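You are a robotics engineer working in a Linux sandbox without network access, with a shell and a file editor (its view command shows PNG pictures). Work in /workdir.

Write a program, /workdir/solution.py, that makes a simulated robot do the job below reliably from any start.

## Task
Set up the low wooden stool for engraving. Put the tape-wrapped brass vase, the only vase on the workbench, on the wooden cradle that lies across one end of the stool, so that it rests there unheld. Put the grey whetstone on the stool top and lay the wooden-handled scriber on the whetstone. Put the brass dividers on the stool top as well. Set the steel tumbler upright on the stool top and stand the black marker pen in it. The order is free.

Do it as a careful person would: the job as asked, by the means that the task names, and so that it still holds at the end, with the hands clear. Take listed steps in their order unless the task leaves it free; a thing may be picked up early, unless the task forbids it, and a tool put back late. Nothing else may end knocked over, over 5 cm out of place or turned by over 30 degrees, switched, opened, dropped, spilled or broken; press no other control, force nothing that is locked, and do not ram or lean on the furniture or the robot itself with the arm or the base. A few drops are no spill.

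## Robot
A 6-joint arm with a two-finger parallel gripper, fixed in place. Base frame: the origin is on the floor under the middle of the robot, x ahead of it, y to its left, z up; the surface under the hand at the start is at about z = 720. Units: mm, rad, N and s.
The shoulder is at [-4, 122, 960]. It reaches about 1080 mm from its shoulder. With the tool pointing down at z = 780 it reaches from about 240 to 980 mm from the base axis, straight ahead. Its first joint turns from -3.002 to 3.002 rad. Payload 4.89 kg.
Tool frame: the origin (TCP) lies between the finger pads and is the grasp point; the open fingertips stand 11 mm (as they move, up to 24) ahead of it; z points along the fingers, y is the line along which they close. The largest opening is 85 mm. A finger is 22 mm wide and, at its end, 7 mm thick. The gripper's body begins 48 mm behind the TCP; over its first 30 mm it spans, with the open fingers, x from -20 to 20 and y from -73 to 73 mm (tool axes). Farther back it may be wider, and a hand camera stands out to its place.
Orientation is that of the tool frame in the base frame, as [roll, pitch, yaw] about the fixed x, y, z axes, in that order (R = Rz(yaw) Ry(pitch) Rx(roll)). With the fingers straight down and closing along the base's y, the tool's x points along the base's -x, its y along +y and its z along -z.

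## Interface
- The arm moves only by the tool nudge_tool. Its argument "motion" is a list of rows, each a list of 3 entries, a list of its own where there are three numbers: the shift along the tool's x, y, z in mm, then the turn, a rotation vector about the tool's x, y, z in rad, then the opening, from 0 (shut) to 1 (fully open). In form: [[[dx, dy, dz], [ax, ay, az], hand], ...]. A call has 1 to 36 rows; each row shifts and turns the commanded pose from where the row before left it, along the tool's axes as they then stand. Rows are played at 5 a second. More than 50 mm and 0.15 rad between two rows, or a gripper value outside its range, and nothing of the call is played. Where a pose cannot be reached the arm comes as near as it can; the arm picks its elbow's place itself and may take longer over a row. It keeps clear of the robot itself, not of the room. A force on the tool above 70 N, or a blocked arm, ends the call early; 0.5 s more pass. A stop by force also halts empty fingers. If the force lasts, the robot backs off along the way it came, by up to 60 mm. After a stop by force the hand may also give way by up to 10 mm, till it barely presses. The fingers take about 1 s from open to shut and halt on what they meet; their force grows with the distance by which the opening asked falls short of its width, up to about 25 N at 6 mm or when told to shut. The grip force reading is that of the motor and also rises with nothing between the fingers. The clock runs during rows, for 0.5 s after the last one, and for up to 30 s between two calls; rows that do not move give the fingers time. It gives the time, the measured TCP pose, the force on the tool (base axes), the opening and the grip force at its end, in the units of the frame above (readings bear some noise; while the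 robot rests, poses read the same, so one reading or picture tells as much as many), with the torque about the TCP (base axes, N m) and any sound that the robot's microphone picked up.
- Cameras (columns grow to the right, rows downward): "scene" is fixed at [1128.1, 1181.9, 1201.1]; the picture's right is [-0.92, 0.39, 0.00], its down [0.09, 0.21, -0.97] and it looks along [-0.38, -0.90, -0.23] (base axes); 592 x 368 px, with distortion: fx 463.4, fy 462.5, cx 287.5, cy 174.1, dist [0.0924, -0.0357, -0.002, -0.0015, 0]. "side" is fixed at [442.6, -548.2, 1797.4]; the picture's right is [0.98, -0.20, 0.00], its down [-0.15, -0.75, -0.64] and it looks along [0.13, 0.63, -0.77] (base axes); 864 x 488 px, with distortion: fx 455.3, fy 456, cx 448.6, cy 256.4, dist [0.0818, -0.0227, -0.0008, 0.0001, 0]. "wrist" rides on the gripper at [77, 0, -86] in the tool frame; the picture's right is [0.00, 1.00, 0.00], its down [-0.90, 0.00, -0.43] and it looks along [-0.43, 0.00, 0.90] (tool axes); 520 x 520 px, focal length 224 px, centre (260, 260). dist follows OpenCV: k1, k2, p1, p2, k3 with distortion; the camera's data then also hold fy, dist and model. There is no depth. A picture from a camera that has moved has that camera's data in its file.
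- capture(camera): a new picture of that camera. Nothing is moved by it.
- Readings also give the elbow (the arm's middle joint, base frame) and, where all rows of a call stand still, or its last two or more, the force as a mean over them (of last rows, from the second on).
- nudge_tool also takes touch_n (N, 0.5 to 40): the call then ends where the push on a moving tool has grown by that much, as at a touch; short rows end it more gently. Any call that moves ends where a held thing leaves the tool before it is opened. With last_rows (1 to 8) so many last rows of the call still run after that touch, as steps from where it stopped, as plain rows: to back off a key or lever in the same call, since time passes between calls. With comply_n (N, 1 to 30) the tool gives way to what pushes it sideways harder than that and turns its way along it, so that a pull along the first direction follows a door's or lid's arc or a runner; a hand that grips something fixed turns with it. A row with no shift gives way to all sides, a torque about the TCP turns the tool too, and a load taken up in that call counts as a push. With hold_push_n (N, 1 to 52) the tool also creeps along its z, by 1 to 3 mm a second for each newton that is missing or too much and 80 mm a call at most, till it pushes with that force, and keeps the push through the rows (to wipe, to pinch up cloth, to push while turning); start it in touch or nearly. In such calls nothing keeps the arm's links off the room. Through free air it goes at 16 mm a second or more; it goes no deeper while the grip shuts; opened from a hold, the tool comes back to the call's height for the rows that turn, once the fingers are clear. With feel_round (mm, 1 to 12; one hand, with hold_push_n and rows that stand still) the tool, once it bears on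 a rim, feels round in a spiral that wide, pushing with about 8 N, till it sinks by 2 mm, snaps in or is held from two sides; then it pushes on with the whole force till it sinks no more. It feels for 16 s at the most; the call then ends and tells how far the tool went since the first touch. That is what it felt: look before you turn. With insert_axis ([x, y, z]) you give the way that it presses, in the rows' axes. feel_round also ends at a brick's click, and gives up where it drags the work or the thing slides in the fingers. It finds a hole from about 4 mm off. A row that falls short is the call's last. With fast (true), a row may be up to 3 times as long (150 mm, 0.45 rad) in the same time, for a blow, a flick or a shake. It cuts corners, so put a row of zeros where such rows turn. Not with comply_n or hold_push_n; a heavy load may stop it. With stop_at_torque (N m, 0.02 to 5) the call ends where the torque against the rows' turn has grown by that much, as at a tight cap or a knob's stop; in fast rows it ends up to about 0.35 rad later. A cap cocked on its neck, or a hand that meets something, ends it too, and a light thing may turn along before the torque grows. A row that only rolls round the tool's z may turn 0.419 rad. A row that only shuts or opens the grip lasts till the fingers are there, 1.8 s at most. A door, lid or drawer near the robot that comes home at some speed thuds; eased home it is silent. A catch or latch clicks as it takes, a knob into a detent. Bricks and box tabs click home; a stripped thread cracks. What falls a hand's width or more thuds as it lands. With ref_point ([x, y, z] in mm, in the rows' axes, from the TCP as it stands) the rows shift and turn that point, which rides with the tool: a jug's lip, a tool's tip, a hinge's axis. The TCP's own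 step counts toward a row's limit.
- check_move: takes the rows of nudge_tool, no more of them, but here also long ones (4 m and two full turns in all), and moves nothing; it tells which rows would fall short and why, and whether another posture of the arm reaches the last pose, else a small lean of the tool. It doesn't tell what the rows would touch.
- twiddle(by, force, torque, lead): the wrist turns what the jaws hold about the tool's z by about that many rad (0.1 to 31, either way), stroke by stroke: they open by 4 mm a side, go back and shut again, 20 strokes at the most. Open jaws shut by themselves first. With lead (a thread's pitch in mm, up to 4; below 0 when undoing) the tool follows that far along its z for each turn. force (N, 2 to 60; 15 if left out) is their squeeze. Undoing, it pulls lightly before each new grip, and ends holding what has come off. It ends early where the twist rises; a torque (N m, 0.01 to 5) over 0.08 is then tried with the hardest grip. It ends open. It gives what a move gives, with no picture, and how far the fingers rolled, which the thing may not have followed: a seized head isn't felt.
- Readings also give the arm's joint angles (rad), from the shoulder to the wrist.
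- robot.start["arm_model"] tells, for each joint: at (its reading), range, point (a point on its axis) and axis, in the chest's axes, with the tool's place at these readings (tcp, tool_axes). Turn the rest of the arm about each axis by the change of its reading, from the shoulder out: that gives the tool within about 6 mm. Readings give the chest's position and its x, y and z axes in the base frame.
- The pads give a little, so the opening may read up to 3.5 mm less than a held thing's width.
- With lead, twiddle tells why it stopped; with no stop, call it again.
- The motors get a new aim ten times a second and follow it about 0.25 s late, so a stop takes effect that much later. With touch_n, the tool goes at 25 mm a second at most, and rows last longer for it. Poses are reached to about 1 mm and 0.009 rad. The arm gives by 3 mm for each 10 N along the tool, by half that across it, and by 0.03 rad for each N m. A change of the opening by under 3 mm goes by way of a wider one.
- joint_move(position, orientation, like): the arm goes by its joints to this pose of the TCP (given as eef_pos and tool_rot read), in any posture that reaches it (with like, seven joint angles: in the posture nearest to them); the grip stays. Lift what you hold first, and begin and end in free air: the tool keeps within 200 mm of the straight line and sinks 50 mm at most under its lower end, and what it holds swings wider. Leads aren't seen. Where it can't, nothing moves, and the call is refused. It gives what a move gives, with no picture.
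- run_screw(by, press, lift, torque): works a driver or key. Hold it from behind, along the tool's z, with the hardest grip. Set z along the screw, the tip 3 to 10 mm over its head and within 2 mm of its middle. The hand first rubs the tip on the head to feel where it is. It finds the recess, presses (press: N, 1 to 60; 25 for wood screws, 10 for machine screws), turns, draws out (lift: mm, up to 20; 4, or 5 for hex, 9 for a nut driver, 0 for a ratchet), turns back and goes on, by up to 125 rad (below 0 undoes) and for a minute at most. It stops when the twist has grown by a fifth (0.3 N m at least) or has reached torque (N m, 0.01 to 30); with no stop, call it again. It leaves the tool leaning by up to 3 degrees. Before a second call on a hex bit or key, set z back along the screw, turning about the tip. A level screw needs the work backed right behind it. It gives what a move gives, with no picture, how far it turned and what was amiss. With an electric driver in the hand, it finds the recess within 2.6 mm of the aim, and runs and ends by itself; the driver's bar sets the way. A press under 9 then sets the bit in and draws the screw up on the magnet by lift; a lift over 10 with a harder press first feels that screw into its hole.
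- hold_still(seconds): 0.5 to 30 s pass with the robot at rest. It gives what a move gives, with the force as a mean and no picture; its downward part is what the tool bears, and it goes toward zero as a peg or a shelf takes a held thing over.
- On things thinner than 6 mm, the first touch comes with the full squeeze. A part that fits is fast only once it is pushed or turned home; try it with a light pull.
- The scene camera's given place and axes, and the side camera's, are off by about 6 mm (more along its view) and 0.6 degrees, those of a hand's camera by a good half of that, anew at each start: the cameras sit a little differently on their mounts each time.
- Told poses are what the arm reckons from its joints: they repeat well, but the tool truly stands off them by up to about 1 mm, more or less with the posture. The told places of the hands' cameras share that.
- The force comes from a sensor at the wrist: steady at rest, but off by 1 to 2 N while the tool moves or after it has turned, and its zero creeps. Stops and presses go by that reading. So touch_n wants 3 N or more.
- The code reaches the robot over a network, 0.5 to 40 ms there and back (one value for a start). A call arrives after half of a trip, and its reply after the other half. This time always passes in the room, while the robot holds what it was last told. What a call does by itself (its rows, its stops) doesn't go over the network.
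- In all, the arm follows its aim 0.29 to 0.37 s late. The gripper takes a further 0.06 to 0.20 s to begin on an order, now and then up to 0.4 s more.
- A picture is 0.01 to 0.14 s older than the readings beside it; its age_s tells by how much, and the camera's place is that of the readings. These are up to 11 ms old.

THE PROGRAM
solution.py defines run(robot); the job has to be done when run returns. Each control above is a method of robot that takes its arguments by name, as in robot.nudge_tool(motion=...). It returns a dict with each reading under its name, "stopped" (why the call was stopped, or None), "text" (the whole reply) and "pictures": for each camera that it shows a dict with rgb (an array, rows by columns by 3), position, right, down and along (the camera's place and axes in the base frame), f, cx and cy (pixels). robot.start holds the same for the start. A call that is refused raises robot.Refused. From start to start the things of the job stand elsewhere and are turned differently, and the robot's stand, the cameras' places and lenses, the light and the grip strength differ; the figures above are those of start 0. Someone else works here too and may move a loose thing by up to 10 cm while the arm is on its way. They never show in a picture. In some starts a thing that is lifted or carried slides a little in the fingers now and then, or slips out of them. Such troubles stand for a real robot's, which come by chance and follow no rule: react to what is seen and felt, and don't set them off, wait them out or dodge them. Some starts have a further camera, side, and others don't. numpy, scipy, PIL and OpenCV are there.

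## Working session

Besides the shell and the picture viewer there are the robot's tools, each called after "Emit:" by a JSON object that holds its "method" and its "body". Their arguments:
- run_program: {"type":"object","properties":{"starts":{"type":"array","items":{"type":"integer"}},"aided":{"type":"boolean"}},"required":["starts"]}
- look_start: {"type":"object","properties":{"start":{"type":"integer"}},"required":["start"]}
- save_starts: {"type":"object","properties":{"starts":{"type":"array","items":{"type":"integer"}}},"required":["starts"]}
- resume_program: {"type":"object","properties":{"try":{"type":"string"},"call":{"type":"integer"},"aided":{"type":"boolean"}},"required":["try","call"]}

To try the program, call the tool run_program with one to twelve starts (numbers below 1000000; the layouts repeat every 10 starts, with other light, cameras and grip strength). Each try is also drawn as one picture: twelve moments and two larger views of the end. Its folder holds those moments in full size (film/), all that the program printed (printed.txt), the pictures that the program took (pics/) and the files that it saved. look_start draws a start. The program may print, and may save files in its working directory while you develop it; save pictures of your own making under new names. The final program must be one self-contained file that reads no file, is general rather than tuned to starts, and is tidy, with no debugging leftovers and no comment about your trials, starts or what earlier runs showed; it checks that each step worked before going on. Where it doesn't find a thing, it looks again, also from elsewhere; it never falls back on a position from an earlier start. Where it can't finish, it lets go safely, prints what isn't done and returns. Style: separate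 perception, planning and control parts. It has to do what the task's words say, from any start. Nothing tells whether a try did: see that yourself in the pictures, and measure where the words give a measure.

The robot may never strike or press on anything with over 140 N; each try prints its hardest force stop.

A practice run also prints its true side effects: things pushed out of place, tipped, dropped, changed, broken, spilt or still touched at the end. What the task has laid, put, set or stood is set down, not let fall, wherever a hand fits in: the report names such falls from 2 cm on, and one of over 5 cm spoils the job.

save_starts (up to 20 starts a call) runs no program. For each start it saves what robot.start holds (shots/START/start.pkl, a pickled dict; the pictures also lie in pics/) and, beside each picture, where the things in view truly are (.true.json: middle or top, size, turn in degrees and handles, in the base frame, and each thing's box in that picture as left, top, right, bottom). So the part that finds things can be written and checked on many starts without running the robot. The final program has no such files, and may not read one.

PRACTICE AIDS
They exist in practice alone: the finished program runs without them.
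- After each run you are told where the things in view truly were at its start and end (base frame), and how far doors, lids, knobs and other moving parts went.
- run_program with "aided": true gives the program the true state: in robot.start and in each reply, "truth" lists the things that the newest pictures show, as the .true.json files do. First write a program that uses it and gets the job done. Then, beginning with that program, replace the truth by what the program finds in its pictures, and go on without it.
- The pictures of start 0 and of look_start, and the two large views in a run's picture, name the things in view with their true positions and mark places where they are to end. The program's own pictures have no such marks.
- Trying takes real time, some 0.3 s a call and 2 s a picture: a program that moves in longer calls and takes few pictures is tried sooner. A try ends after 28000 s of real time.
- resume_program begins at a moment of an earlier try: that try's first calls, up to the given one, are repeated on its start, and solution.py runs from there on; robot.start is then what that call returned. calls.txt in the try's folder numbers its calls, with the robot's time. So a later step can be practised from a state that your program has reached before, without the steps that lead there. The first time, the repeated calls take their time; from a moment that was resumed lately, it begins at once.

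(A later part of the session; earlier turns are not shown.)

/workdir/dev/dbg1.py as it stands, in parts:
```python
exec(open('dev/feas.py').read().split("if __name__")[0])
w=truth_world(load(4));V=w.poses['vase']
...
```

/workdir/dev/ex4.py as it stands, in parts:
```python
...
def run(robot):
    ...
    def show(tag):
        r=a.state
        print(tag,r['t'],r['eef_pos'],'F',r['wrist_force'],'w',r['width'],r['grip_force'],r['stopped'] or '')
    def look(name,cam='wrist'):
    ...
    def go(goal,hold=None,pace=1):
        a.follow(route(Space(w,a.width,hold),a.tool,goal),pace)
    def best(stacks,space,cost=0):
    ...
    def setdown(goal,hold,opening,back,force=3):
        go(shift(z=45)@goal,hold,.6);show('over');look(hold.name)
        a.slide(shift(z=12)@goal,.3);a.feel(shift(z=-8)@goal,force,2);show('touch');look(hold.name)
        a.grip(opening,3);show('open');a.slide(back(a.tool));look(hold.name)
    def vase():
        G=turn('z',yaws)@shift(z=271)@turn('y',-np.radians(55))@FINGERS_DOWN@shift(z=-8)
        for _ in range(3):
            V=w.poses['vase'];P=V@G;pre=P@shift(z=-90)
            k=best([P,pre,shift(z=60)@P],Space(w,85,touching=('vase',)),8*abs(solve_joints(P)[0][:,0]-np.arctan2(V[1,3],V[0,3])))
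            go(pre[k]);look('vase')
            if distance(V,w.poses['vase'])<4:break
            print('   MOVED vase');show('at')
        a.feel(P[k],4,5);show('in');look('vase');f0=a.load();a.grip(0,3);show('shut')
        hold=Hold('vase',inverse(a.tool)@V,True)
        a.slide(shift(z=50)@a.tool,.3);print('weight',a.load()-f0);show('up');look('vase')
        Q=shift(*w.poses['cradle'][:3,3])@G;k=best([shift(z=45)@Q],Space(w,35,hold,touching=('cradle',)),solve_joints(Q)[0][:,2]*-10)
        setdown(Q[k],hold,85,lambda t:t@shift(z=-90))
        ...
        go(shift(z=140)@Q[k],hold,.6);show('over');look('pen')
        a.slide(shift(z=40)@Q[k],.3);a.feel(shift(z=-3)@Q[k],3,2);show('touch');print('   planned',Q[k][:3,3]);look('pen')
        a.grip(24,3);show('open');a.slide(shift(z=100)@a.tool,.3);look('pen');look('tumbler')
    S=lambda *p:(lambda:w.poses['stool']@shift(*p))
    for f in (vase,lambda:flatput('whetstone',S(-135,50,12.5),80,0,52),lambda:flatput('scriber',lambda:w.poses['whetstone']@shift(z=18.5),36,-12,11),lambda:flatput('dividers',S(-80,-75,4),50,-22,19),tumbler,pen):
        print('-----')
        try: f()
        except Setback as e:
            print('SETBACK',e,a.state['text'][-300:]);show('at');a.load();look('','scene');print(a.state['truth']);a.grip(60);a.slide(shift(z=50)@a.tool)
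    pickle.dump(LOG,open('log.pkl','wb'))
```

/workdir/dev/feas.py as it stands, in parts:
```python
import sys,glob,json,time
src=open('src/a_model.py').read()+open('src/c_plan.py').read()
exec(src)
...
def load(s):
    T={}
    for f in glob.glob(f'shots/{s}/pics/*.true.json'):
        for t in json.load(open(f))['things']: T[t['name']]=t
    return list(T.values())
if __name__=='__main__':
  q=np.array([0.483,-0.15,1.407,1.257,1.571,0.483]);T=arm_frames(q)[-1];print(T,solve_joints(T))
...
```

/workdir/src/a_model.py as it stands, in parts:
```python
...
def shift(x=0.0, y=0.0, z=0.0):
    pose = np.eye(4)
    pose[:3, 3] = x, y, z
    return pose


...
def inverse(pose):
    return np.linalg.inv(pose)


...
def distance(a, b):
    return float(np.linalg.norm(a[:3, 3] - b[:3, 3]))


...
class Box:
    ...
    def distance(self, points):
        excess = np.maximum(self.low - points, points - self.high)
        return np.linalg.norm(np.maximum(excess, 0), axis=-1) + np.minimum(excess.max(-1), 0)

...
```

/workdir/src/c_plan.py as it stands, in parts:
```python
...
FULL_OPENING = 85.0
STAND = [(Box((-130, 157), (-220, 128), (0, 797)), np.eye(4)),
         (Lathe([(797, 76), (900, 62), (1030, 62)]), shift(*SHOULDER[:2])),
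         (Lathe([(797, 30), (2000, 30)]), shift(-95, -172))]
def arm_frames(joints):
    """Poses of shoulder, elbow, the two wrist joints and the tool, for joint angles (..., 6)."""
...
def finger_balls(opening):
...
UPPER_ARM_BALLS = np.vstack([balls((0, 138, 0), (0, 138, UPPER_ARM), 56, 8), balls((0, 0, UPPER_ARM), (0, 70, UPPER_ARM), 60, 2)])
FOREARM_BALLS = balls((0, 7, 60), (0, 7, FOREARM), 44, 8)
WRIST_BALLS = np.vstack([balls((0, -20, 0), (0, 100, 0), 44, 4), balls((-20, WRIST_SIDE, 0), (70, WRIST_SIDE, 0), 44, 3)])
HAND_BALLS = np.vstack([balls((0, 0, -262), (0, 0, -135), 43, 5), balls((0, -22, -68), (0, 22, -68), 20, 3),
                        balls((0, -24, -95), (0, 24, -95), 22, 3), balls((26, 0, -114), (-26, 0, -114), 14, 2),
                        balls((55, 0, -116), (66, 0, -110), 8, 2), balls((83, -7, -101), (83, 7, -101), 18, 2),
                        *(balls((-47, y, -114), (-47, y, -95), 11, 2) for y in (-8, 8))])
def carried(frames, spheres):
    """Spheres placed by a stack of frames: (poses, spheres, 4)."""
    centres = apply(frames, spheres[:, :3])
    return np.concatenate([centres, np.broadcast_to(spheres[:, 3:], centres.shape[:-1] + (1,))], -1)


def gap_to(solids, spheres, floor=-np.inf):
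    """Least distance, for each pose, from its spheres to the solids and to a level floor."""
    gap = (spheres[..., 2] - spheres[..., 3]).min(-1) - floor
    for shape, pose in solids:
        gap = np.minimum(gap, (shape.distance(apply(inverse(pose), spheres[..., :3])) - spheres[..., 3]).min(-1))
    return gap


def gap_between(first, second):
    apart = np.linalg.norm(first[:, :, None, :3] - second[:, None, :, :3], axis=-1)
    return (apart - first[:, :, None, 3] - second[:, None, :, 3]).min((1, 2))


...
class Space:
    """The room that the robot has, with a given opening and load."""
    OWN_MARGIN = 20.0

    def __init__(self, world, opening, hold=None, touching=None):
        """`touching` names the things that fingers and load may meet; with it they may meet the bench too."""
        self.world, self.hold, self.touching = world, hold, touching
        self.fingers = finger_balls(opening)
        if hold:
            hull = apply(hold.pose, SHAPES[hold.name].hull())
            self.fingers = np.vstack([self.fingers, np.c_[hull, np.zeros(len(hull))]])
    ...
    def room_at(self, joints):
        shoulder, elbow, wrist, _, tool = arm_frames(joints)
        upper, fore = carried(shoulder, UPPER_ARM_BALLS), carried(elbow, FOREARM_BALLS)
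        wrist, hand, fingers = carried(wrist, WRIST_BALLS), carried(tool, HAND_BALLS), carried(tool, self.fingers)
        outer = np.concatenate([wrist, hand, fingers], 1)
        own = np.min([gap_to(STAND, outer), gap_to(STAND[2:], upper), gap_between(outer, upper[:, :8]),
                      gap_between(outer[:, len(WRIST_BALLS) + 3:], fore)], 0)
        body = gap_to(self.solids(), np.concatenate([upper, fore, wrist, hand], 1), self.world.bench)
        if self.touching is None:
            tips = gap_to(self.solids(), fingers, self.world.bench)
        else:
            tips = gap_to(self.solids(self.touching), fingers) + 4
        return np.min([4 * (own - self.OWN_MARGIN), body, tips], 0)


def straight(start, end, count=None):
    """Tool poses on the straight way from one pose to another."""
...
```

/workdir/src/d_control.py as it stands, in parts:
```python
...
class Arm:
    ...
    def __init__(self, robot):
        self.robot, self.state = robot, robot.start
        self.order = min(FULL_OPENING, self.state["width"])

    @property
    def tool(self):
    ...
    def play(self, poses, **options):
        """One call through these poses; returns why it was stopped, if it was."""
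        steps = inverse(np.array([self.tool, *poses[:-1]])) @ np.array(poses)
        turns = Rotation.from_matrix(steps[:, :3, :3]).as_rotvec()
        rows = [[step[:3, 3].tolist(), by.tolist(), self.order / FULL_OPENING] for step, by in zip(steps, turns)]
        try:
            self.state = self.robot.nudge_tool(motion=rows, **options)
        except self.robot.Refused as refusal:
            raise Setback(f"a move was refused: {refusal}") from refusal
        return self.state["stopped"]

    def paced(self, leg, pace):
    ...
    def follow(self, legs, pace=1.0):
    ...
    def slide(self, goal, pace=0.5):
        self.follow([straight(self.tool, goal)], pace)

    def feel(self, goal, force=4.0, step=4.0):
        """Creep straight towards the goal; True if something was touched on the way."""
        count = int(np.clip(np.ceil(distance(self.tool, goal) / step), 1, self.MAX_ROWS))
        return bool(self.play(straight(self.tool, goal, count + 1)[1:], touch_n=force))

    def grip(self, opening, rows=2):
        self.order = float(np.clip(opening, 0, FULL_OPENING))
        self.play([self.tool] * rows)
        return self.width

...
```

```bash
cd /workdir; cat > dev/chk.py <<'E'
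exec(open('dev/feas.py').read().split("if __name__")[0])
import pickle,re
out=pickle.load(open('runs/010_start4/check.pkl','rb'))
for Q,t in out[:4]: print(Q[-1].round(2),t[:400].replace('\n',' | '))
def own(joints):
    shoulder, elbow, wrist, _, tool = arm_frames(joints)
    upper, fore = carried(shoulder, UPPER_ARM_BALLS), carried(elbow, FOREARM_BALLS)
    wrist, hand, fingers = carried(wrist, WRIST_BALLS), carried(tool, HAND_BALLS), carried(tool, finger_balls(70))
    outer = np.concatenate([wrist, hand, fingers], 1)
    return np.array([gap_to(STAND[:1], outer),gap_to(STAND[1:2], outer),np.minimum(gap_to(STAND[2:], outer), gap_to(STAND[2:], upper)), gap_between(outer, upper[:, :8]),gap_between(outer[:, len(WRIST_BALLS) + 3:], fore)]).T
R=[]
for Q,t in out:
    m=re.search(r'rows? (\d+)',t);o=own(Q)
    if m and not t.startswith('REF'):
        k=int(m.group(1))-1;R.append((o[k].min(),f'{k} {o[k].argmin()} prev {o[max(k-1,0)].min():.0f} {Q[k].round(2)} '+t[:110].replace('\n',' ')))
    else: R.append((-999,f'OK min {o.min():.0f} {o.min(0).argmin()} '+t[:40]))
for a,b in sorted(R,reverse=True)[:22]: print(round(a),b)
print([b[7:13] for a,b in R if a==-999])
E
python3 dev/chk.py
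```

```text
[ 0.86 -0.1   2.11 -0.85  2.21  0.22] would fall short: row 26, 27, 28, 29, 30, 31, 32, 33, 34, 35, 36 (row 26: the arm would meet the robot's body; short by 6.0 mm and 0.035 rad; no clear posture reaches the last pose from here; it does with the tool turned by [0.122, 0.209, 0.105] rad about the base axes)
[-0.39 -0.42  2.44  0.57  1.53  2.79] would fall short: row 27, 28, 29, 30, 31, 32, 33, 34, 35, 36 (row 27: the arm would meet the robot's body; short by 9.0 mm and 0.087 rad; no clear posture reaches the last pose from here)
[-0.72  0.16  1.96 -0.65  1.93  2.05] would fall short: row 32, 33, 34, 35, 36 (row 32: the arm would meet the robot's body; short by 8.0 mm and 0.035 rad; another posture of the arm reaches the last pose)
[-0.42 -0.82  2.61  3.82  2.53 -0.16] every row is in reach
40 32 1 prev 46 [ 1.11  0.85  2.74  4.1   1.96 -1.04] would fall short: row 33, 34, 35, 36 (row 33: the arm would meet the robot's body; short by 8.0 mm and 0.017 r
32 32 0 prev 42 [-0.11  0.97  2.69  4.29  0.5   1.74] would fall short: row 33, 34, 35, 36 (row 33: the arm would meet the robot's body; short by 13.0 mm and 0.035 
30 23 3 prev 44 [ 0.75  0.23  2.34  1.12  1.43 -0.51] would fall short: row 24, 25, 26, 27, 28, 29, 30, 31, 32, 33, 34, 35, 36 (row 24: the arm would meet the robot
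25 19 3 prev 42 [0.66 0.45 2.28 1.1  1.53 1.59] would fall short: row 20, 21, 22, 23, 24, 25, 26, 27, 28, 29, 30, 31, 32, 33, 34, 35, 36 (row 20: the arm woul
23 25 3 prev 35 [ 0.76  0.23  2.28  1.05  1.65 -1.27] would fall short: row 26, 27, 28, 29, 30, 31, 32, 33, 34, 35, 36 (row 26: the arm would meet the robot's body;
23 24 3 prev 33 [0.52 0.35 2.24 0.79 1.79 1.22] would fall short: row 25, 26, 27, 28, 29, 30, 31, 32, 33, 34, 35, 36 (row 25: the arm would meet the robot's b
23 23 3 prev 35 [-0.23 -0.69  2.29  1.03  1.61  1.11] would fall short: row 24, 25, 26, 27, 28, 29, 30, 31, 32, 33, 34, 35, 36 (row 24: the arm would meet the robot
23 26 3 prev 36 [ 0.67  0.67  2.51  1.14  1.1  -1.69] would fall short: row 27, 28, 29, 30, 31, 32, 33, 34, 35, 36 (row 27: the arm would meet the robot's body; sho
22 23 3 prev 31 [-0.11 -0.3   2.39  1.15  1.21  0.85] would fall short: row 24, 25, 26, 27, 28, 29, 30, 31, 32, 33, 34, 35, 36 (row 24: the arm would meet the robot
22 21 3 prev 34 [0.17 0.11 2.27 0.97 1.33 0.61] would fall short: row 22, 23, 24, 25, 26, 27, 28, 29, 30, 31, 32, 33, 34, 35, 36 (row 22: the arm would meet t
22 25 0 prev 24 [-0.2   0.79  2.21  1.12  1.83 -0.5 ] would fall short: row 26, 27, 28, 29, 30, 31, 32, 33, 34, 35, 36 (row 26: the arm would meet the robot's body;
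21 26 1 prev 35 [0.17 0.34 2.37 1.24 1.97 1.11] would fall short: row 27, 28, 29, 30, 31, 32, 33, 34, 35, 36 (row 27: the arm would meet the robot's body; sho
20 31 3 prev 29 [-0.19  0.22  2.43  0.6   1.08  1.67] would fall short: row 32, 33, 34, 35, 36 (row 32: the arm would meet the robot's body; short by 5.0 mm and 0.0
20 27 3 prev 33 [ 0.57  0.01  2.3   1.1   1.65 -0.59] would fall short: row 28, 29, 30, 31, 32, 33, 34, 35, 36 (row 28: the arm would meet the robot's body; short b
18 33 4 prev 21 [-0.61  0.29  1.92  0.93  2.7  -2.16] would fall short: row 34, 35, 36 (row 34: the arm would meet the robot's body; short by 9.0 mm and 0.052 rad; 
18 30 1 prev 26 [-0.01 -0.27  2.27  0.88  1.99  0.19] would fall short: row 31, 32, 33, 34, 35, 36 (row 31: the arm would meet the robot's body; short by 4.0 mm and
17 19 3 prev 31 [-0.23  0.29  2.25  0.82  1.85  0.33] would fall short: row 20, 21, 22, 23, 24, 25, 26, 27, 28, 29, 30, 31, 32, 33, 34, 35, 36 (row 20: the arm woul
17 32 2 prev 18 [ 0.86 -0.3   1.55  1.7   1.53  2.47] would fall short: row 33, 34, 35, 36 (row 33: the arm would meet the robot's body; short by 7.0 mm and 0.052 r
15 32 0 prev 16 [ 0.37  0.76  2.33  1.07  1.45 -0.7 ] would fall short: row 33, 34, 35, 36 (row 33: the arm would meet the robot's body; short by 12.0 mm and 0.07 r
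15 20 1 prev 25 [0.4  0.39 2.26 0.53 2.05 0.93] would fall short: row 21, 22, 23, 24, 25, 26, 31, 32, 33, 34, 35, 36 (row 21: the arm would meet the robot's b
14 24 4 prev 18 [-0.37 -0.68  1.56  0.27  2.42 -2.  ] would fall short: row 25, 26, 27, 28, 29, 30, 31, 32, 33, 34, 35, 36 (row 25: the arm would meet the robot's b
14 26 1 prev 25 [-0.02 -0.27  2.28  0.94  2.02 -0.57] would fall short: row 27, 28, 29, 30, 31, 32, 33, 34, 35, 36 (row 27: the arm would meet the robot's body; sho
['6 4 ev', '-0 4 e', '4 2 ev', '13 4 e', '-36 4 ', '13 4 e', '0 4 ev', '9 4 ev', '9 4 ev', '-25 4 ', '11 4 e', '4 4 ev', '10 4 e', '4 2 ev', '13 3 e', '-37 4 ', '11 2 e', '11 2 e', '-31 4 ', '3 4 ev', '-2 4 e']
```

```bash
cd /workdir; python3 - <<'E'
s=open('src/c_plan.py').read()
s=s.replace("OWN_MARGIN = 20.0","OWN_MARGIN = 28.0").replace("gap_between(outer[:, len(WRIST_BALLS) + 3:], fore)], 0)","gap_between(outer[:, len(WRIST_BALLS) + 3:], fore) + 12], 0)")
open('src/c_plan.py','w').write(s)
s=open('src/d_control.py').read()
s=s.replace('''        self.order = min(FULL_OPENING, self.state["width"])
''','''        self.order = min(FULL_OPENING, self.state["width"])
        self.aim = self.tool  # the commanded pose, from which rows count; a push can hold the tool off it
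''')
s=s.replace("steps = inverse(np.array([self.tool, *poses[:-1]]))","steps = inverse(np.array([self.aim, *poses[:-1]]))")
s=s.replace('''        return self.state["stopped"]
''','''        if not np.allclose(steps, np.eye(4)):
            self.aim = self.tool
        return self.state["stopped"]
''')
s=s.replace("self.follow([straight(self.tool, goal)], pace)","self.follow([straight(self.aim, goal)], pace)")
s=s.replace("distance(self.tool, goal) / step","distance(self.aim, goal) / step").replace("straight(self.tool, goal, count + 1)","straight(self.aim, goal, count + 1)").replace("self.play([self.tool] * rows)","self.play([self.aim] * rows)")
open('src/d_control.py','w').write(s)
s=open('dev/ex4.py').read()
s=s.replace("hold),a.tool,goal)","hold),a.aim,goal)").replace("shift(z=50)@a.tool","shift(z=50)@a.aim").replace("back(a.tool)","back(a.aim)").replace("shift(z=271)","shift(z=276)")
s=s.replace("r['stopped'] or '')","(r['stopped'] or '')[:60])").replace("print(a.state['truth']);","")
s=s.replace("a.load();look('','scene');","a.load();look('vase','scene');print([(t['name'][:12],t.get('centre'),t.get('tilt')) for t in LOG[-1]['truth']]);")
open('dev/ex4.py','w').write(s)
E
cat src/a_model.py src/c_plan.py src/d_control.py dev/ex4.py > solution.py
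```

```text
(no output)
```

Emit:
{"method": "run_program", "body": {"starts": [0,1], "aided": true}}

```text
start 0: the program ran to its end; ended at 188 s after 115 calls; force stops 0; side effects: none; picture: runs/011_start0/film.png
truly, at the start (base frame, mm): tape-wrapped brass vase middle [374.0, -169.0, 856.0], turned -136.0 degrees; wooden vase cradle middle [999.0, 157.0, 994.0], turned 90.0 degrees; whetstone middle [404.0, 274.0, 732.0], turned 59.0 degrees; stool top top [760.0, 146.0, 975.0], turned 90.0 degrees; engraving scriber middle [853.0, 212.0, 980.0], turned -170.0 degrees; brass dividers middle [401.0, 104.0, 724.0], turned -16.0 degrees; steel tumbler middle [772.0, 630.0, 781.0], turned -57.0 degrees; marker pen middle [419.0, 423.0, 728.0], turned -180.0 degrees
truly, at the end (base frame, mm): tape-wrapped brass vase middle [977.0, 153.0, 1149.0], turned 21.0 degrees; wooden vase cradle middle [999.0, 157.0, 994.0], turned 90.0 degrees; whetstone middle [691.0, 197.0, 987.0], turned 90.0 degrees; stool top top [760.0, 146.0, 975.0], turned 90.0 degrees; engraving scriber middle [689.0, 197.0, 1005.0], turned 180.0 degrees; brass dividers middle [403.0, 106.0, 724.0], turned -19.0 degrees; steel tumbler middle [817.0, 151.0, 1036.0], turned -90.0 degrees; marker pen middle [808.0, 150.0, 1025.0], turned -25.0 degrees; marker cap middle [795.0, 148.0, 1062.0], turned -25.0 degrees; grey cord middle [940.0, 58.0, 993.0]; low work stool middle [830.0, 146.0, 853.0], turned 90.0 degrees; sliding cradle bar middle [1028.0, 155.0, 994.0], slid to 0.0 (shut 0.0, open 35.0); foot end cradle nut middle [1047.0, 63.0, 994.0], turned to 0.0 degrees (shut 0.0, open 10080.0); neck end cradle nut middle [1048.0, 246.0, 994.0], turned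 to 0.0 degrees (shut 0.0, open 10080.0)
truly, parts that move: dividers leg turns from 0 (shut) to 70 (open) degrees: 0 at the start, 0 to 0 on the way, 0 at the end; sliding cradle bar slides from 0 (shut) to 35 (open) mm: -0 at the start, -0 to -0 on the way, 0 at the end; neck end cradle nut turns from 0 (shut) to 10080 (open) degrees: 0 at the start, 0 to 0 on the way, 0 at the end; foot end cradle nut turns from 0 (shut) to 10080 (open) degrees: 0 at the start, 0 to 0 on the way, 0 at the end; long silver key turns from -40 (shut) to 40 (open) degrees: 0 at the start, 0 to 0 on the way, 0 at the end; long brass key turns from -40 (shut) to 40 (open) degrees: 0 at the start, 0 to 0 on the way, 0 at the end; cycle key turns from -40 (shut) to 40 (open) degrees: 0 at the start, 0 to 0 on the way, 0 at the end; cupboard key turns from -40 (shut) to 40 (open) degrees: -0 at the start, -0 to -0 on the way, -0 at the end
the command
   MOVED dividers [401. 104. 774.] [403. 106. 724.]
      vase [977.0, 153.0, 1149.0] 21.0 0
[('tape-wrapped', [977.0, 153.0, 1149.0], 0), ('wooden vase ', [999.0, 157.0, 994.0], 0), ('whetstone', [691.0, 197.0, 987.0], 0), ('stool top', None, None), ('engraving sc', [689.0, 197.0, 1005.0], 2), ('brass divide', [403.0, 106.0, 724.0], 0), ('steel tumble', [772.0, 630.0, 781.0], 0), ('marker pen', [419.0, 423.0, 728.0], 89), ('dividers leg', [369.0, 113.0, 724.0], None), ('marker cap', [419.0, 384.0, 728.0], 90), ('low work sto', [830.0, 146.0, 853.0], 0)]
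-----
  room 34.0 33
      tumbler [772.0, 630.0, 781.0] -57.0 0
in 126.8 [787.5, 593.9, 830.4] F [0.0, 0.4, 0.2] w 30.0 0.1 
      tumbler [772.0, 630.0, 781.0] -57.0 0
shut 130.0 [787.6, 594.0, 831.5] F [0.4, 1.4, 2.5] w 7.2 24.7 
weight [ 0.  -0.1 -1.2]
up 133.0 [787.8, 594.2, 880.0] F [0.1, 0.2, -1.3] w 6.8 25.1 
      tumbler [773.0, 626.0, 829.0] -54.0 2
  room 40.0 15
over 140.6 [812.9, 117.0, 1130.8] F [0.7, -0.9, -0.2] w 6.8 24.9 
      tumbler [817.0, 153.0, 1080.0] -85.0 2
touch 144.4 [811.4, 117.2, 1087.8] F [0.5, -0.6, 0.2] w 6.8 24.9 stopped in row 8: the force on the tool changed by as much a
      tumbler [816.0, 153.0, 1037.0] -85.0 3
open 146.1 [811.4, 117.2, 1087.9] F [0.5, -0.3, -0.1] w 24.0 0.0 
      tumbler [817.0, 151.0, 1036.0] -90.0 0
-----
  room 49.0 0
      pen [419.0, 423.0, 728.0] -180.0 89
      pen [419.0, 423.0, 728.0] -180.0 89
touch 160.0 [419.0, 361.0, 743.6] F [0.2, -0.3, 0.2] w 40.0 0.1 stopped in row 11: the force on the tool changed by as much 
   planned [419.   361.26 746.24]
back 161.3 [418.7, 361.1, 746.2] F [0.3, -0.5, -0.4] w 40.0 0.0 
shut 164.2 [418.8, 361.1, 746.3] F [0.1, -0.5, -0.5] w 17.6 24.7 
weight [ 0.5 -0.1 -0.4]
up 167.2 [418.4, 361.5, 795.8] F [0.7, -0.4, -1.0] w 17.6 25.1 
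      pen [419.0, 424.0, 777.0] 180.0 89
tool z [-0.87 -0.   -0.48] [[  0.48   0.    -0.87  33.88]
 [  0.    -1.    -0.     0.2 ]
 [ -0.87  -0.    -0.48 109.6 ]
 [  0.     0.     0.     1.  ]]
  room 11.0 0
over 178.7 [783.1, 150.4, 1224.9] F [-2.8, -4.1, -5.3] w 17.6 24.3 
      pen [818.0, 151.0, 1171.0] -24.0 17
touch 184.1 [782.4, 150.7, 1108.4] F [0.2, 0.0, 0.2] w 17.6 24.9 stopped in row 11: the force on the tool changed by as much 
   planned [ 783.12  150.8  1084.6 ]
      pen [818.0, 152.0, 1054.0] -23.0 17
open 185.6 [782.4, 150.7, 1108.6] F [-0.2, 0.1, 0.9] w 24.4 0.1 
      pen [808.0, 150.0, 1025.0] -25.0 20
      tumbler [817.0, 151.0, 1036.0] -90.0 0

start 1: the program ran to its end; ended at 197 s after 116 calls; force stops 0; side effects: none; picture: runs/011_start1/film.png
truly, at the start (base frame, mm): tape-wrapped brass vase middle [417.0, 120.0, 856.0], turned -22.0 degrees; wooden vase cradle middle [949.0, 207.0, 994.0], turned 90.0 degrees; whetstone middle [402.0, 364.0, 732.0], turned -94.0 degrees; stool top top [710.0, 196.0, 975.0], turned 90.0 degrees; engraving scriber middle [803.0, 262.0, 980.0], turned -170.0 degrees; brass dividers middle [276.0, 237.0, 724.0], turned 3.0 degrees; steel tumbler middle [543.0, 864.0, 781.0], turned -93.0 degrees; marker pen middle [369.0, 473.0, 728.0], turned -180.0 degrees
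truly, at the end (base frame, mm): tape-wrapped brass vase middle [505.0, 318.0, 780.0], turned -24.0 degrees; wooden vase cradle middle [949.0, 207.0, 994.0], turned 90.0 degrees; whetstone middle [642.0, 246.0, 987.0], turned -90.0 degrees; stool top top [710.0, 196.0, 975.0], turned 90.0 degrees; engraving scriber middle [640.0, 246.0, 1005.0], turned -180.0 degrees; brass dividers middle [693.0, 121.0, 979.0], turned 1.0 degrees; steel tumbler middle [765.0, 202.0, 1036.0], turned -122.0 degrees; marker pen middle [755.0, 201.0, 1025.0], turned -25.0 degrees; marker cap middle [742.0, 201.0, 1062.0], turned -25.0 degrees; dividers leg middle [659.0, 116.0, 979.0], turned to 0.0 degrees (shut 0.0, open 70.0); grey cord middle [890.0, 108.0, 993.0]; low work stool middle [780.0, 196.0, 853.0], turned 90.0 degrees; sliding cradle bar middle [978.0, 205.0, 994.0], slid to 0.0 (shut 0.0, open 35.0); foot end cradle nut middle [997.0, 113.0, 994.0], turned to 0.0 degrees (shut 0.0, open 10080.0); neck end cradle nut middle [998.0, 296.0, 994.0], turned to 0.0 degrees (shut 0.0, open 10080.0)
truly, parts that move: dividers leg turns from 0 (shut) to 70 (open) degrees: 0 at the start, 0 to 0 on the way, 0 at the end; sliding cradle bar slides from 0 (shut) to 35 (open) mm: -0 at the start, -0 to -0 on the way, 0 at the end; neck end cradle nut turns from 0 (shut) to 10080 (open) degrees: 0 at the start, 0 to 0 on the way, 0 at the end; foot end cradle nut turns from 0 (shut) to 10080 (open) degrees: 0 at the start, 0 to 0 on the way, 0 at the end; kitchen scale tare button slides from 0 (shut) to 2 (open) mm: -0 at the start, -0 to -0 on the way, -0 at the end
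F [0.3, 0.1, -0.1] w 18.2 33.6 
weight [-0.3 -0.6 -0.5]
up 105.2 [253.3, 235.8, 795.1] F [0.5, -0.6, -1.7] w 18.2 33.7 
      dividers [276.0, 237.0, 774.0] 3.0 0
  room 66.0 0
over 115.8 [674.3, 121.3, 1045.1] F [0.1, -0.5, -0.9] w 18.2 33.8 
      dividers [694.0, 121.0, 1023.0] 1.0 2
touch 119.6 [673.7, 121.0, 1000.9] F [0.5, -0.4, 0.3] w 18.2 33.9 stopped in row 8: the force on the tool changed by as much a
      dividers [693.0, 121.0, 979.0] 1.0 1
open 121.2 [673.7, 121.0, 1001.0] F [0.2, -0.3, 0.4] w 35.3 0.1 
      dividers [693.0, 121.0, 979.0] 1.0 0
-----
  room 34.0 33
      tumbler [543.0, 864.0, 781.0] -93.0 0
in 133.8 [559.4, 827.5, 831.9] F [0.4, 0.3, 0.1] w 30.0 0.0 
      tumbler [543.0, 864.0, 781.0] -93.0 0
shut 136.8 [559.4, 827.7, 832.5] F [-0.5, 1.0, 2.2] w 6.8 33.0 
weight [ 0.3 -0.4 -1.6]
up 139.8 [559.5, 827.5, 881.6] F [0.0, -0.1, -1.2] w 6.8 33.9 
      tumbler [545.0, 860.0, 830.0] -91.0 1
  room 38.0 15
over 147.9 [761.9, 167.2, 1133.6] F [0.9, -1.4, -0.5] w 6.8 33.7 
      tumbler [765.0, 203.0, 1082.0] -121.0 1
touch 152.0 [761.8, 166.5, 1087.7] F [-0.4, 0.6, 0.2] w 6.8 33.4 stopped in row 9: the force on the tool changed by as much a
      tumbler [765.0, 203.0, 1036.0] -121.0 1
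open 153.7 [761.8, 166.5, 1087.7] F [-0.3, 0.6, 0.0] w 23.9 0.1 
      tumbler [765.0, 202.0, 1036.0] -122.0 0
-----
  room 28.0 0
      pen [369.0, 473.0, 728.0] -180.0 89
      pen [369.0, 473.0, 728.0] -180.0 89
touch 167.7 [368.5, 411.6, 743.1] F [-0.3, -0.3, 0.5] w 39.9 0.0 stopped in row 12: the force on the tool changed by as much 
   planned [369.   411.26 746.24]
back 169.0 [368.6, 411.6, 746.0] F [-0.4, 0.0, -0.2] w 39.9 0.1 
shut 172.0 [368.6, 411.6, 746.0] F [0.3, 0.0, -0.1] w 17.5 33.4 
weight [ 0.2 -0.7 -1.4]
up 175.0 [368.7, 411.3, 795.7] F [0.0, -0.8, -1.6] w 17.5 33.9 
      pen [369.0, 473.0, 777.0] -180.0 89
tool z [-0.87 -0.01 -0.49] [[  0.49   0.01  -0.87  33.46]
 [  0.    -1.    -0.01   0.4 ]
 [ -0.87   0.    -0.49 109.2 ]
 [  0.     0.     0.     1.  ]]
  room 11.0 0
over 186.6 [731.6, 202.7, 1224.1] F [2.1, -1.1, -3.1] w 17.5 33.1 
      pen [767.0, 203.0, 1170.0] -23.0 17
touch 192.3 [731.9, 201.4, 1106.1] F [-0.4, -0.1, -0.8] w 17.5 34.3 stopped in row 12: the force on the tool changed by as much 
   planned [ 731.54  201.6  1084.2 ]
      pen [767.0, 202.0, 1052.0] -24.0 17
open 194.0 [731.8, 201.4, 1106.5] F [0.0, 0.3, 0.4] w 24.3 0.6 
      pen [755.0, 201.0, 1025.0] -25.0 19
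      tumbler [765.0, 202.0, 1036.0] -122.0 0
```

```bash
cd /workdir; ls runs; cut -c1-200 runs/011_start0/printed.txt
```

```text
002_start0
003_start0
004_start2
005_start0
006_start0
007_start4
008_start4
009_start4
010_start4
011_start0
011_start1
-----
  room 45.0 3
      vase [374.0, -169.0, 856.0] -136.0 0
in 9.7 [379.2, -166.6, 1000.6] F [0.1, -0.1, -0.2] w 85.2 0.1 
      vase [374.0, -169.0, 856.0] -136.0 0
shut 12.9 [379.0, -166.8, 1003.2] F [-3.7, -0.2, 9.2] w 33.2 25.2 
weight [-0.1  0.  -5.1]
up 15.9 [379.6, -165.8, 1050.0] F [0.0, 0.1, -5.6] w 33.2 24.8 
      vase [377.0, -166.0, 903.0] -137.0 1
  room 79.0 19
over 28.4 [969.7, 154.4, 1340.5] F [-4.4, 4.1, -4.9] w 33.2 24.4 
      vase [974.0, 155.0, 1193.0] 21.0 0
touch 32.8 [971.9, 153.5, 1297.2] F [0.1, -0.6, -3.2] w 33.2 24.8 stopped in row 7: the force on the tool changed by as much a
      vase [977.0, 154.0, 1150.0] 21.0 0
open 34.9 [971.6, 153.7, 1297.4] F [-0.2, -0.1, -0.6] w 85.2 0.1 
      vase [977.0, 153.0, 1149.0] 21.0 0
-----
  room 48.0 1
      whetstone [404.0, 274.0, 732.0] 59.0 0
      whetstone [404.0, 274.0, 732.0] 59.0 0
shut 49.5 [404.1, 274.3, 744.7] F [-0.5, -0.2, -0.2] w 52.0 24.7 
weight [-0.3 -0.2 -3.6]
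up 52.5 [403.9, 274.2, 794.7] F [-0.6, 0.1, -3.5] w 52.0 24.9 
      whetstone [404.0, 274.0, 782.0] 59.0 0
  room 56.0 1
over 58.2 [691.1, 195.5, 1044.6] F [-1.2, 1.2, -3.7] w 52.0 24.9 
      whetstone [691.0, 196.0, 1025.0] 90.0 0
touch 61.4 [691.2, 196.1, 1007.1] F [0.0, -0.5, -2.6] w 52.0 24.0 stopped in row 5: the force on the tool changed by as much a
      whetstone [691.0, 196.0, 987.0] 90.0 0
open 62.9 [691.2, 196.2, 1007.0] F [0.0, -0.3, -0.1] w 68.4 0.2 
      whetstone [691.0, 197.0, 987.0] 90.0 0
-----
  room 40.0 3
      scriber [853.0, 212.0, 980.0] -170.0 2
      scriber [853.0, 212.0, 980.0] -170.0 2
touch 73.0 [859.3, 212.6, 999.7] F [0.3, 0.4, 0.0] w 36.8 0.0 stopped in row 12: the force on the tool changed by as much 
   planned [ 859.92  213.22 1002.03]
back 74.2 [859.0, 212.6, 1001.5] F [0.0, 0.2, -0.9] w 36.8 0.1 
shut 77.2 [859.0, 212.6, 1001.5] F [-0.1, 0.1, -0.1] w 12.0 24.9 
weight [-0.3  0.2 -0.3]
up 80.1 [860.1, 212.9, 1051.1] F [-0.2, 0.6, -1.0] w 12.0 24.5 
      scriber [855.0, 212.0, 1030.0] -170.0 2
  room 72.0 0
over 82.7 [694.8, 197.0, 1071.9] F [0.8, 0.0, -0.5] w 12.0 25.0 
      scriber [689.0, 197.0, 1050.0] 179.0 2
touch 86.5 [694.2, 196.5, 1026.7] F [0.2, -0.2, -0.2] w 12.0 24.8 stopped in row 8: the force on the tool changed by as much a
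      scriber [689.0, 197.0, 1005.0] 180.0 2
open 88.2 [694.2, 196.5, 1026.7] F [0.0, -0.4, -0.2] w 27.6 0.1 
      scriber [689.0, 197.0, 1005.0] 180.0 2
-----
  room 65.0 0
      dividers [401.0, 104.0, 724.0] -16.0 0
      dividers [401.0, 104.0, 724.0] -16.0 0
touch 101.1 [379.7, 110.0, 740.8] F [0.0, -0.6, -0.3] w 50.4 0.0 stopped in row 12: the force on the tool changed by as much 
   planned [379.85 110.06 744.89]
back 102.4 [379.5, 110.1, 744.9] F [0.1, 0.4, -0.9] w 50.4 0.1 
shut 105.5 [379.4, 110.1, 744.9] F [0.3, 0.1, -0.7] w 18.4 24.8 
weight [ 0.5 -0.4 -0.8]
up 108.5 [379.3, 110.0, 794.6] F [0.6, -0.4, -1.8] w 18.4 25.2 
      dividers [401.0, 104.0, 774.0] -16.0 0
  room 66.0 0
SETBACK a move was stopped: stopped in row 13: the held thing left the tool; the commanded pose is now the measured one ]
elbow: [-103.3, 19.1, 1351.9]
joints allow a turn about the tool's z of: [2.793, -3.142]
chest position: [0.3, -0.2, 960.0]
chest axes: [[1.0, 0.0, -0.0002], [0.0, 1.0, 0.0], [0.0002, 0.0, 1.0]]
heard: thud
stopped in row 13: the held thing left the tool; the commanded pose is now the measured one
at 112.2 [385.5, 109.4, 1007.3] F [0.7, -0.3, -0.8] w 0.0 17.7 stopped in row 13: the held thing left the tool; the command
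   MOVED dividers [401. 104. 774.] [403. 106. 724.]
      vase [977.0, 153.0, 1149.0] 21.0 0
[('tape-wrapped', [977.0, 153.0, 1149.0], 0), ('wooden vase ', [999.0, 157.0, 994.0], 0), ('whetstone', [691.0, 197.0, 987.0], 0), ('stool top', None, None), ('engraving sc', [689.0, 197.0, 1005.0], 2
-----
  room 34.0 33
      tumbler [772.0, 630.0, 781.0] -57.0 0
in 126.8 [787.5, 593.9, 830.4] F [0.0, 0.4, 0.2] w 30.0 0.1 
      tumbler [772.0, 630.0, 781.0] -57.0 0
shut 130.0 [787.6, 594.0, 831.5] F [0.4, 1.4, 2.5] w 7.2 24.7 
weight [ 0.  -0.1 -1.2]
up 133.0 [787.8, 594.2, 880.0] F [0.1, 0.2, -1.3] w 6.8 25.1 
      tumbler [773.0, 626.0, 829.0] -54.0 2
  room 40.0 15
over 140.6 [812.9, 117.0, 1130.8] F [0.7, -0.9, -0.2] w 6.8 24.9 
      tumbler [817.0, 153.0, 1080.0] -85.0 2
touch 144.4 [811.4, 117.2, 1087.8] F [0.5, -0.6, 0.2] w 6.8 24.9 stopped in row 8: the force on the tool changed by as much a
      tumbler [816.0, 153.0, 1037.0] -85.0 3
open 146.1 [811.4, 117.2, 1087.9] F [0.5, -0.3, -0.1] w 24.0 0.0 
      tumbler [817.0, 151.0, 1036.0] -90.0 0
-----
  room 49.0 0
      pen [419.0, 423.0, 728.0] -180.0 89
      pen [419.0, 423.0, 728.0] -180.0 89
touch 160.0 [419.0, 361.0, 743.6] F [0.2, -0.3, 0.2] w 40.0 0.1 stopped in row 11: the force on the tool changed by as much 
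   planned [419.   361.26 746.24]
back 161.3 [418.7, 361.1, 746.2] F [0.3, -0.5, -0.4] w 40.0 0.0 
shut 164.2 [418.8, 361.1, 746.3] F [0.1, -0.5, -0.5] w 17.6 24.7 
weight [ 0.5 -0.1 -0.4]
up 167.2 [418.4, 361.5, 795.8] F [0.7, -0.4, -1.0] w 17.6 25.1 
      pen [419.0, 424.0, 777.0] 180.0 89
tool z [-0.87 -0.   -0.48] [[  0.48   0.    -0.87  33.88]
 [  0.    -1.    -0.     0.2 ]
 [ -0.87  -0.    -0.48 109.6 ]
 [  0.     0.     0.     1.  ]]
  room 11.0 0
over 178.7 [783.1, 150.4, 1224.9] F [-2.8, -4.1, -5.3] w 17.6 24.3 
      pen [818.0, 151.0, 1171.0] -24.0 17
touch 184.1 [782.4, 150.7, 1108.4] F [0.2, 0.0, 0.2] w 17.6 24.9 stopped in row 11: the force on the tool changed by as much 
   planned [ 783.12  150.8  1084.6 ]
      pen [818.0, 152.0, 1054.0] -23.0 17
open 185.6 [782.4, 150.7, 1108.6] F [-0.2, 0.1, 0.9] w 24.4 0.1 
      pen [808.0, 150.0, 1025.0] -25.0 20
      tumbler [817.0, 151.0, 1036.0] -90.0 0
```

```bash
cd /workdir; ls; ls src dev runs; cat src/a_model.py
```

```text
dev
pics
runs
shots
solution.py
src
start0
tmp
dev:
base0.py
cal0.py
cam.py
chk.py
dbg1.py
ex1.py
ex2.py
ex3.py
ex4.py
ex5.py
ex6.py
feas.py
hand.py
mont.py
prof.py
stand.py
summ.py

runs:
002_start0
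003_start0
004_start2
005_start0
006_start0
007_start4
008_start4
009_start4
010_start4
011_start0
011_start1

src:
a_model.py
c_plan.py
d_control.py
"""Set up the engraver's stool: vase on the cradle; whetstone, scriber, dividers, tumbler and pen on the top.

Parts: shapes and frames, perception, planning, control, and the job itself.
Units are mm, rad, N and s. Poses are 4 x 4 matrices in the robot's base frame.
"""
import itertools
from dataclasses import dataclass, field

import cv2
import numpy as np
from scipy.optimize import least_squares
from scipy.spatial.transform import Rotation, Slerp

# ======================================================================================
# Frames and shapes
# ======================================================================================

UP = np.array([0.0, 0.0, 1.0])


def unit(v):
    return v / np.maximum(np.linalg.norm(v, axis=-1, keepdims=True), 1e-9)


def wrap(angle):
    return (angle + np.pi) % (2 * np.pi) - np.pi


def shift(x=0.0, y=0.0, z=0.0):
    pose = np.eye(4)
    pose[:3, 3] = x, y, z
    return pose


def turn(axis, angle):
    """Rotation about 'x', 'y' or 'z'; an array of angles gives a stack of poses."""
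    i, j = {"x": (1, 2), "y": (2, 0), "z": (0, 1)}[axis]
    pose = np.tile(np.eye(4), np.shape(angle) + (1, 1))
    pose[..., i, i] = pose[..., j, j] = np.cos(angle)
    pose[..., j, i] = np.sin(angle)
    pose[..., i, j] = -np.sin(angle)
    return pose


def twist(vector):
    """Pose from a shift and a rotation vector."""
    pose = shift(*vector[:3])
    pose[:3, :3] = Rotation.from_rotvec(vector[3:]).as_matrix()
    return pose


def inverse(pose):
    return np.linalg.inv(pose)


def apply(pose, points):
    """Points (n, 3) carried by one pose, or by each of a stack of poses."""
    return points @ np.swapaxes(pose[..., :3, :3], -1, -2) + pose[..., None, :3, 3]


def heading(pose):
    return np.arctan2(pose[..., 1, 0], pose[..., 0, 0])


def distance(a, b):
    return float(np.linalg.norm(a[:3, 3] - b[:3, 3]))


def angle_between(a, b):
    return float(np.arccos(np.clip(unit(a) @ unit(b), -1, 1)))


def levelled(poses, up):
    """The poses, each turned about its origin by the least that makes its own vector `up` vertical."""
    now = poses[..., :3, :3] @ up
    axis = np.cross(now, UP)
    angle = np.arctan2(np.linalg.norm(axis, axis=-1), now[..., 2])
    result = poses.copy()
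    result[..., :3, :3] = Rotation.from_rotvec(unit(axis) * angle[..., None]).as_matrix() @ poses[..., :3, :3]
    return result


class Box:
    def __init__(self, x, y, z):
        self.low, self.high = np.array([x, y, z], float).T

    def distance(self, points):
        excess = np.maximum(self.low - points, points - self.high)
        return np.linalg.norm(np.maximum(excess, 0), axis=-1) + np.minimum(excess.max(-1), 0)

    def corners(self):
        return np.array(list(itertools.product(*zip(self.low, self.high))))

    def hull(self):
        counts = np.ceil((self.high - self.low) / 30).astype(int) + 1
        return np.array(list(itertools.product(*map(np.linspace, self.low, self.high, counts))))


class Lathe:
    """A body of revolution about z, from (height, radius) pairs; a hollow one is only its wall."""

    def __init__(self, profile, hollow=False):
        self.height, self.radii = np.array(profile, float).T
        self.hollow = hollow

    def radius(self, height):
        return np.interp(height, self.height, self.radii)

    def distance(self, points):
        r, h = np.hypot(points[..., 0], points[..., 1]), points[..., 2]
        outline = [(self.height[0], 0.0), *zip(self.height, self.radii)]
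        if not self.hollow:
            outline.append((self.height[-1], 0.0))
        nearest = np.full(r.shape, np.inf)
        for (h0, r0), (h1, r1) in zip(outline, outline[1:]):
            t = np.clip(((h - h0) * (h1 - h0) + (r - r0) * (r1 - r0)) / ((h1 - h0) ** 2 + (r1 - r0) ** 2), 0, 1)
            nearest = np.minimum(nearest, np.hypot(h - h0 - t * (h1 - h0), r - r0 - t * (r1 - r0)))
        inside = (h > self.height[0]) & (h < self.height[-1]) & (r < self.radius(h)) & (not self.hollow)
        return np.where(inside, -nearest, nearest)

    def rings(self, heights, count):
        angle = np.arange(count) * 2 * np.pi / count
        r = self.radius(heights)[:, None]
        return np.stack(np.broadcast_arrays(r * np.cos(angle), r * np.sin(angle), heights[:, None]), -1)

    def hull(self):
        return self.rings(np.linspace(self.height[0], self.height[-1], 7), 10).reshape(-1, 3)


BENCH_HEIGHT = 720.0        # nominal; measured during the survey
STOOL_HEIGHT = 255.0
STOOL_HALF = (225.0, 116.5)
RAIL_HEIGHT = 38.0
CRADLE_SEAT = (152.0, 9.0)  # where on the stool the search for the gap between the rails begins

VASE = Lathe([(0, 55), (7, 55), (15, 45), (28, 30), (42, 20), (60, 14), (82, 14), (100, 15), (112, 22), (130, 38),
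              (155, 52), (185, 59.5), (205, 56), (228, 42), (238, 30), (250, 22), (260, 17.5), (273, 17.5)])
TUMBLER = Lathe([(0, 31.5), (122, 41.2)])
TUMBLER_WALL = Lathe([(0, 29.5), (122, 39.2)], hollow=True)
TUMBLER_FLOOR = 7.0
PEN_HALF, PEN_RADIUS = 53.5, 7.5

# Stool: origin amid its top, x towards the cradle. Cradle: origin amid the gap, level with the rails' tops.
# Vase and tumbler: origin amid the foot. The rest: origin in the middle, x along it, to its point or cap.
SHAPES = {
    "stool": Box((-225, 225), (-116.5, 116.5), (-STOOL_HEIGHT, 0)),
    "cradle": Box((-62, 62), (-138, 138), (-RAIL_HEIGHT, 0)),
    "vase": VASE,
    "tumbler": TUMBLER,
    "whetstone": Box((-49, 49), (-26, 26), (-12.5, 12.5)),
    "scriber": Box((-64, 64), (-6.5, 6.5), (-6, 6)),
    "dividers": Box((-108, 108), (-13, 13), (-4, 4)),
    "pen": Box((-PEN_HALF, PEN_HALF), (-PEN_RADIUS, PEN_RADIUS), (-PEN_RADIUS, PEN_RADIUS)),
}
REST_HEIGHT = {"vase": 0.0, "tumbler": 0.0, "whetstone": 12.5, "scriber": 6.0, "dividers": 4.0, "pen": PEN_RADIUS}


@dataclass
class World:
    """What is known of the bench: its height, the things' poses, and clutter as (shape, pose) pairs."""
    bench: float = BENCH_HEIGHT
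    poses: dict = field(default_factory=dict)
    clutter: list = field(default_factory=list)


class Setback(Exception):
    """A step did not work out; it may be tried again."""
```

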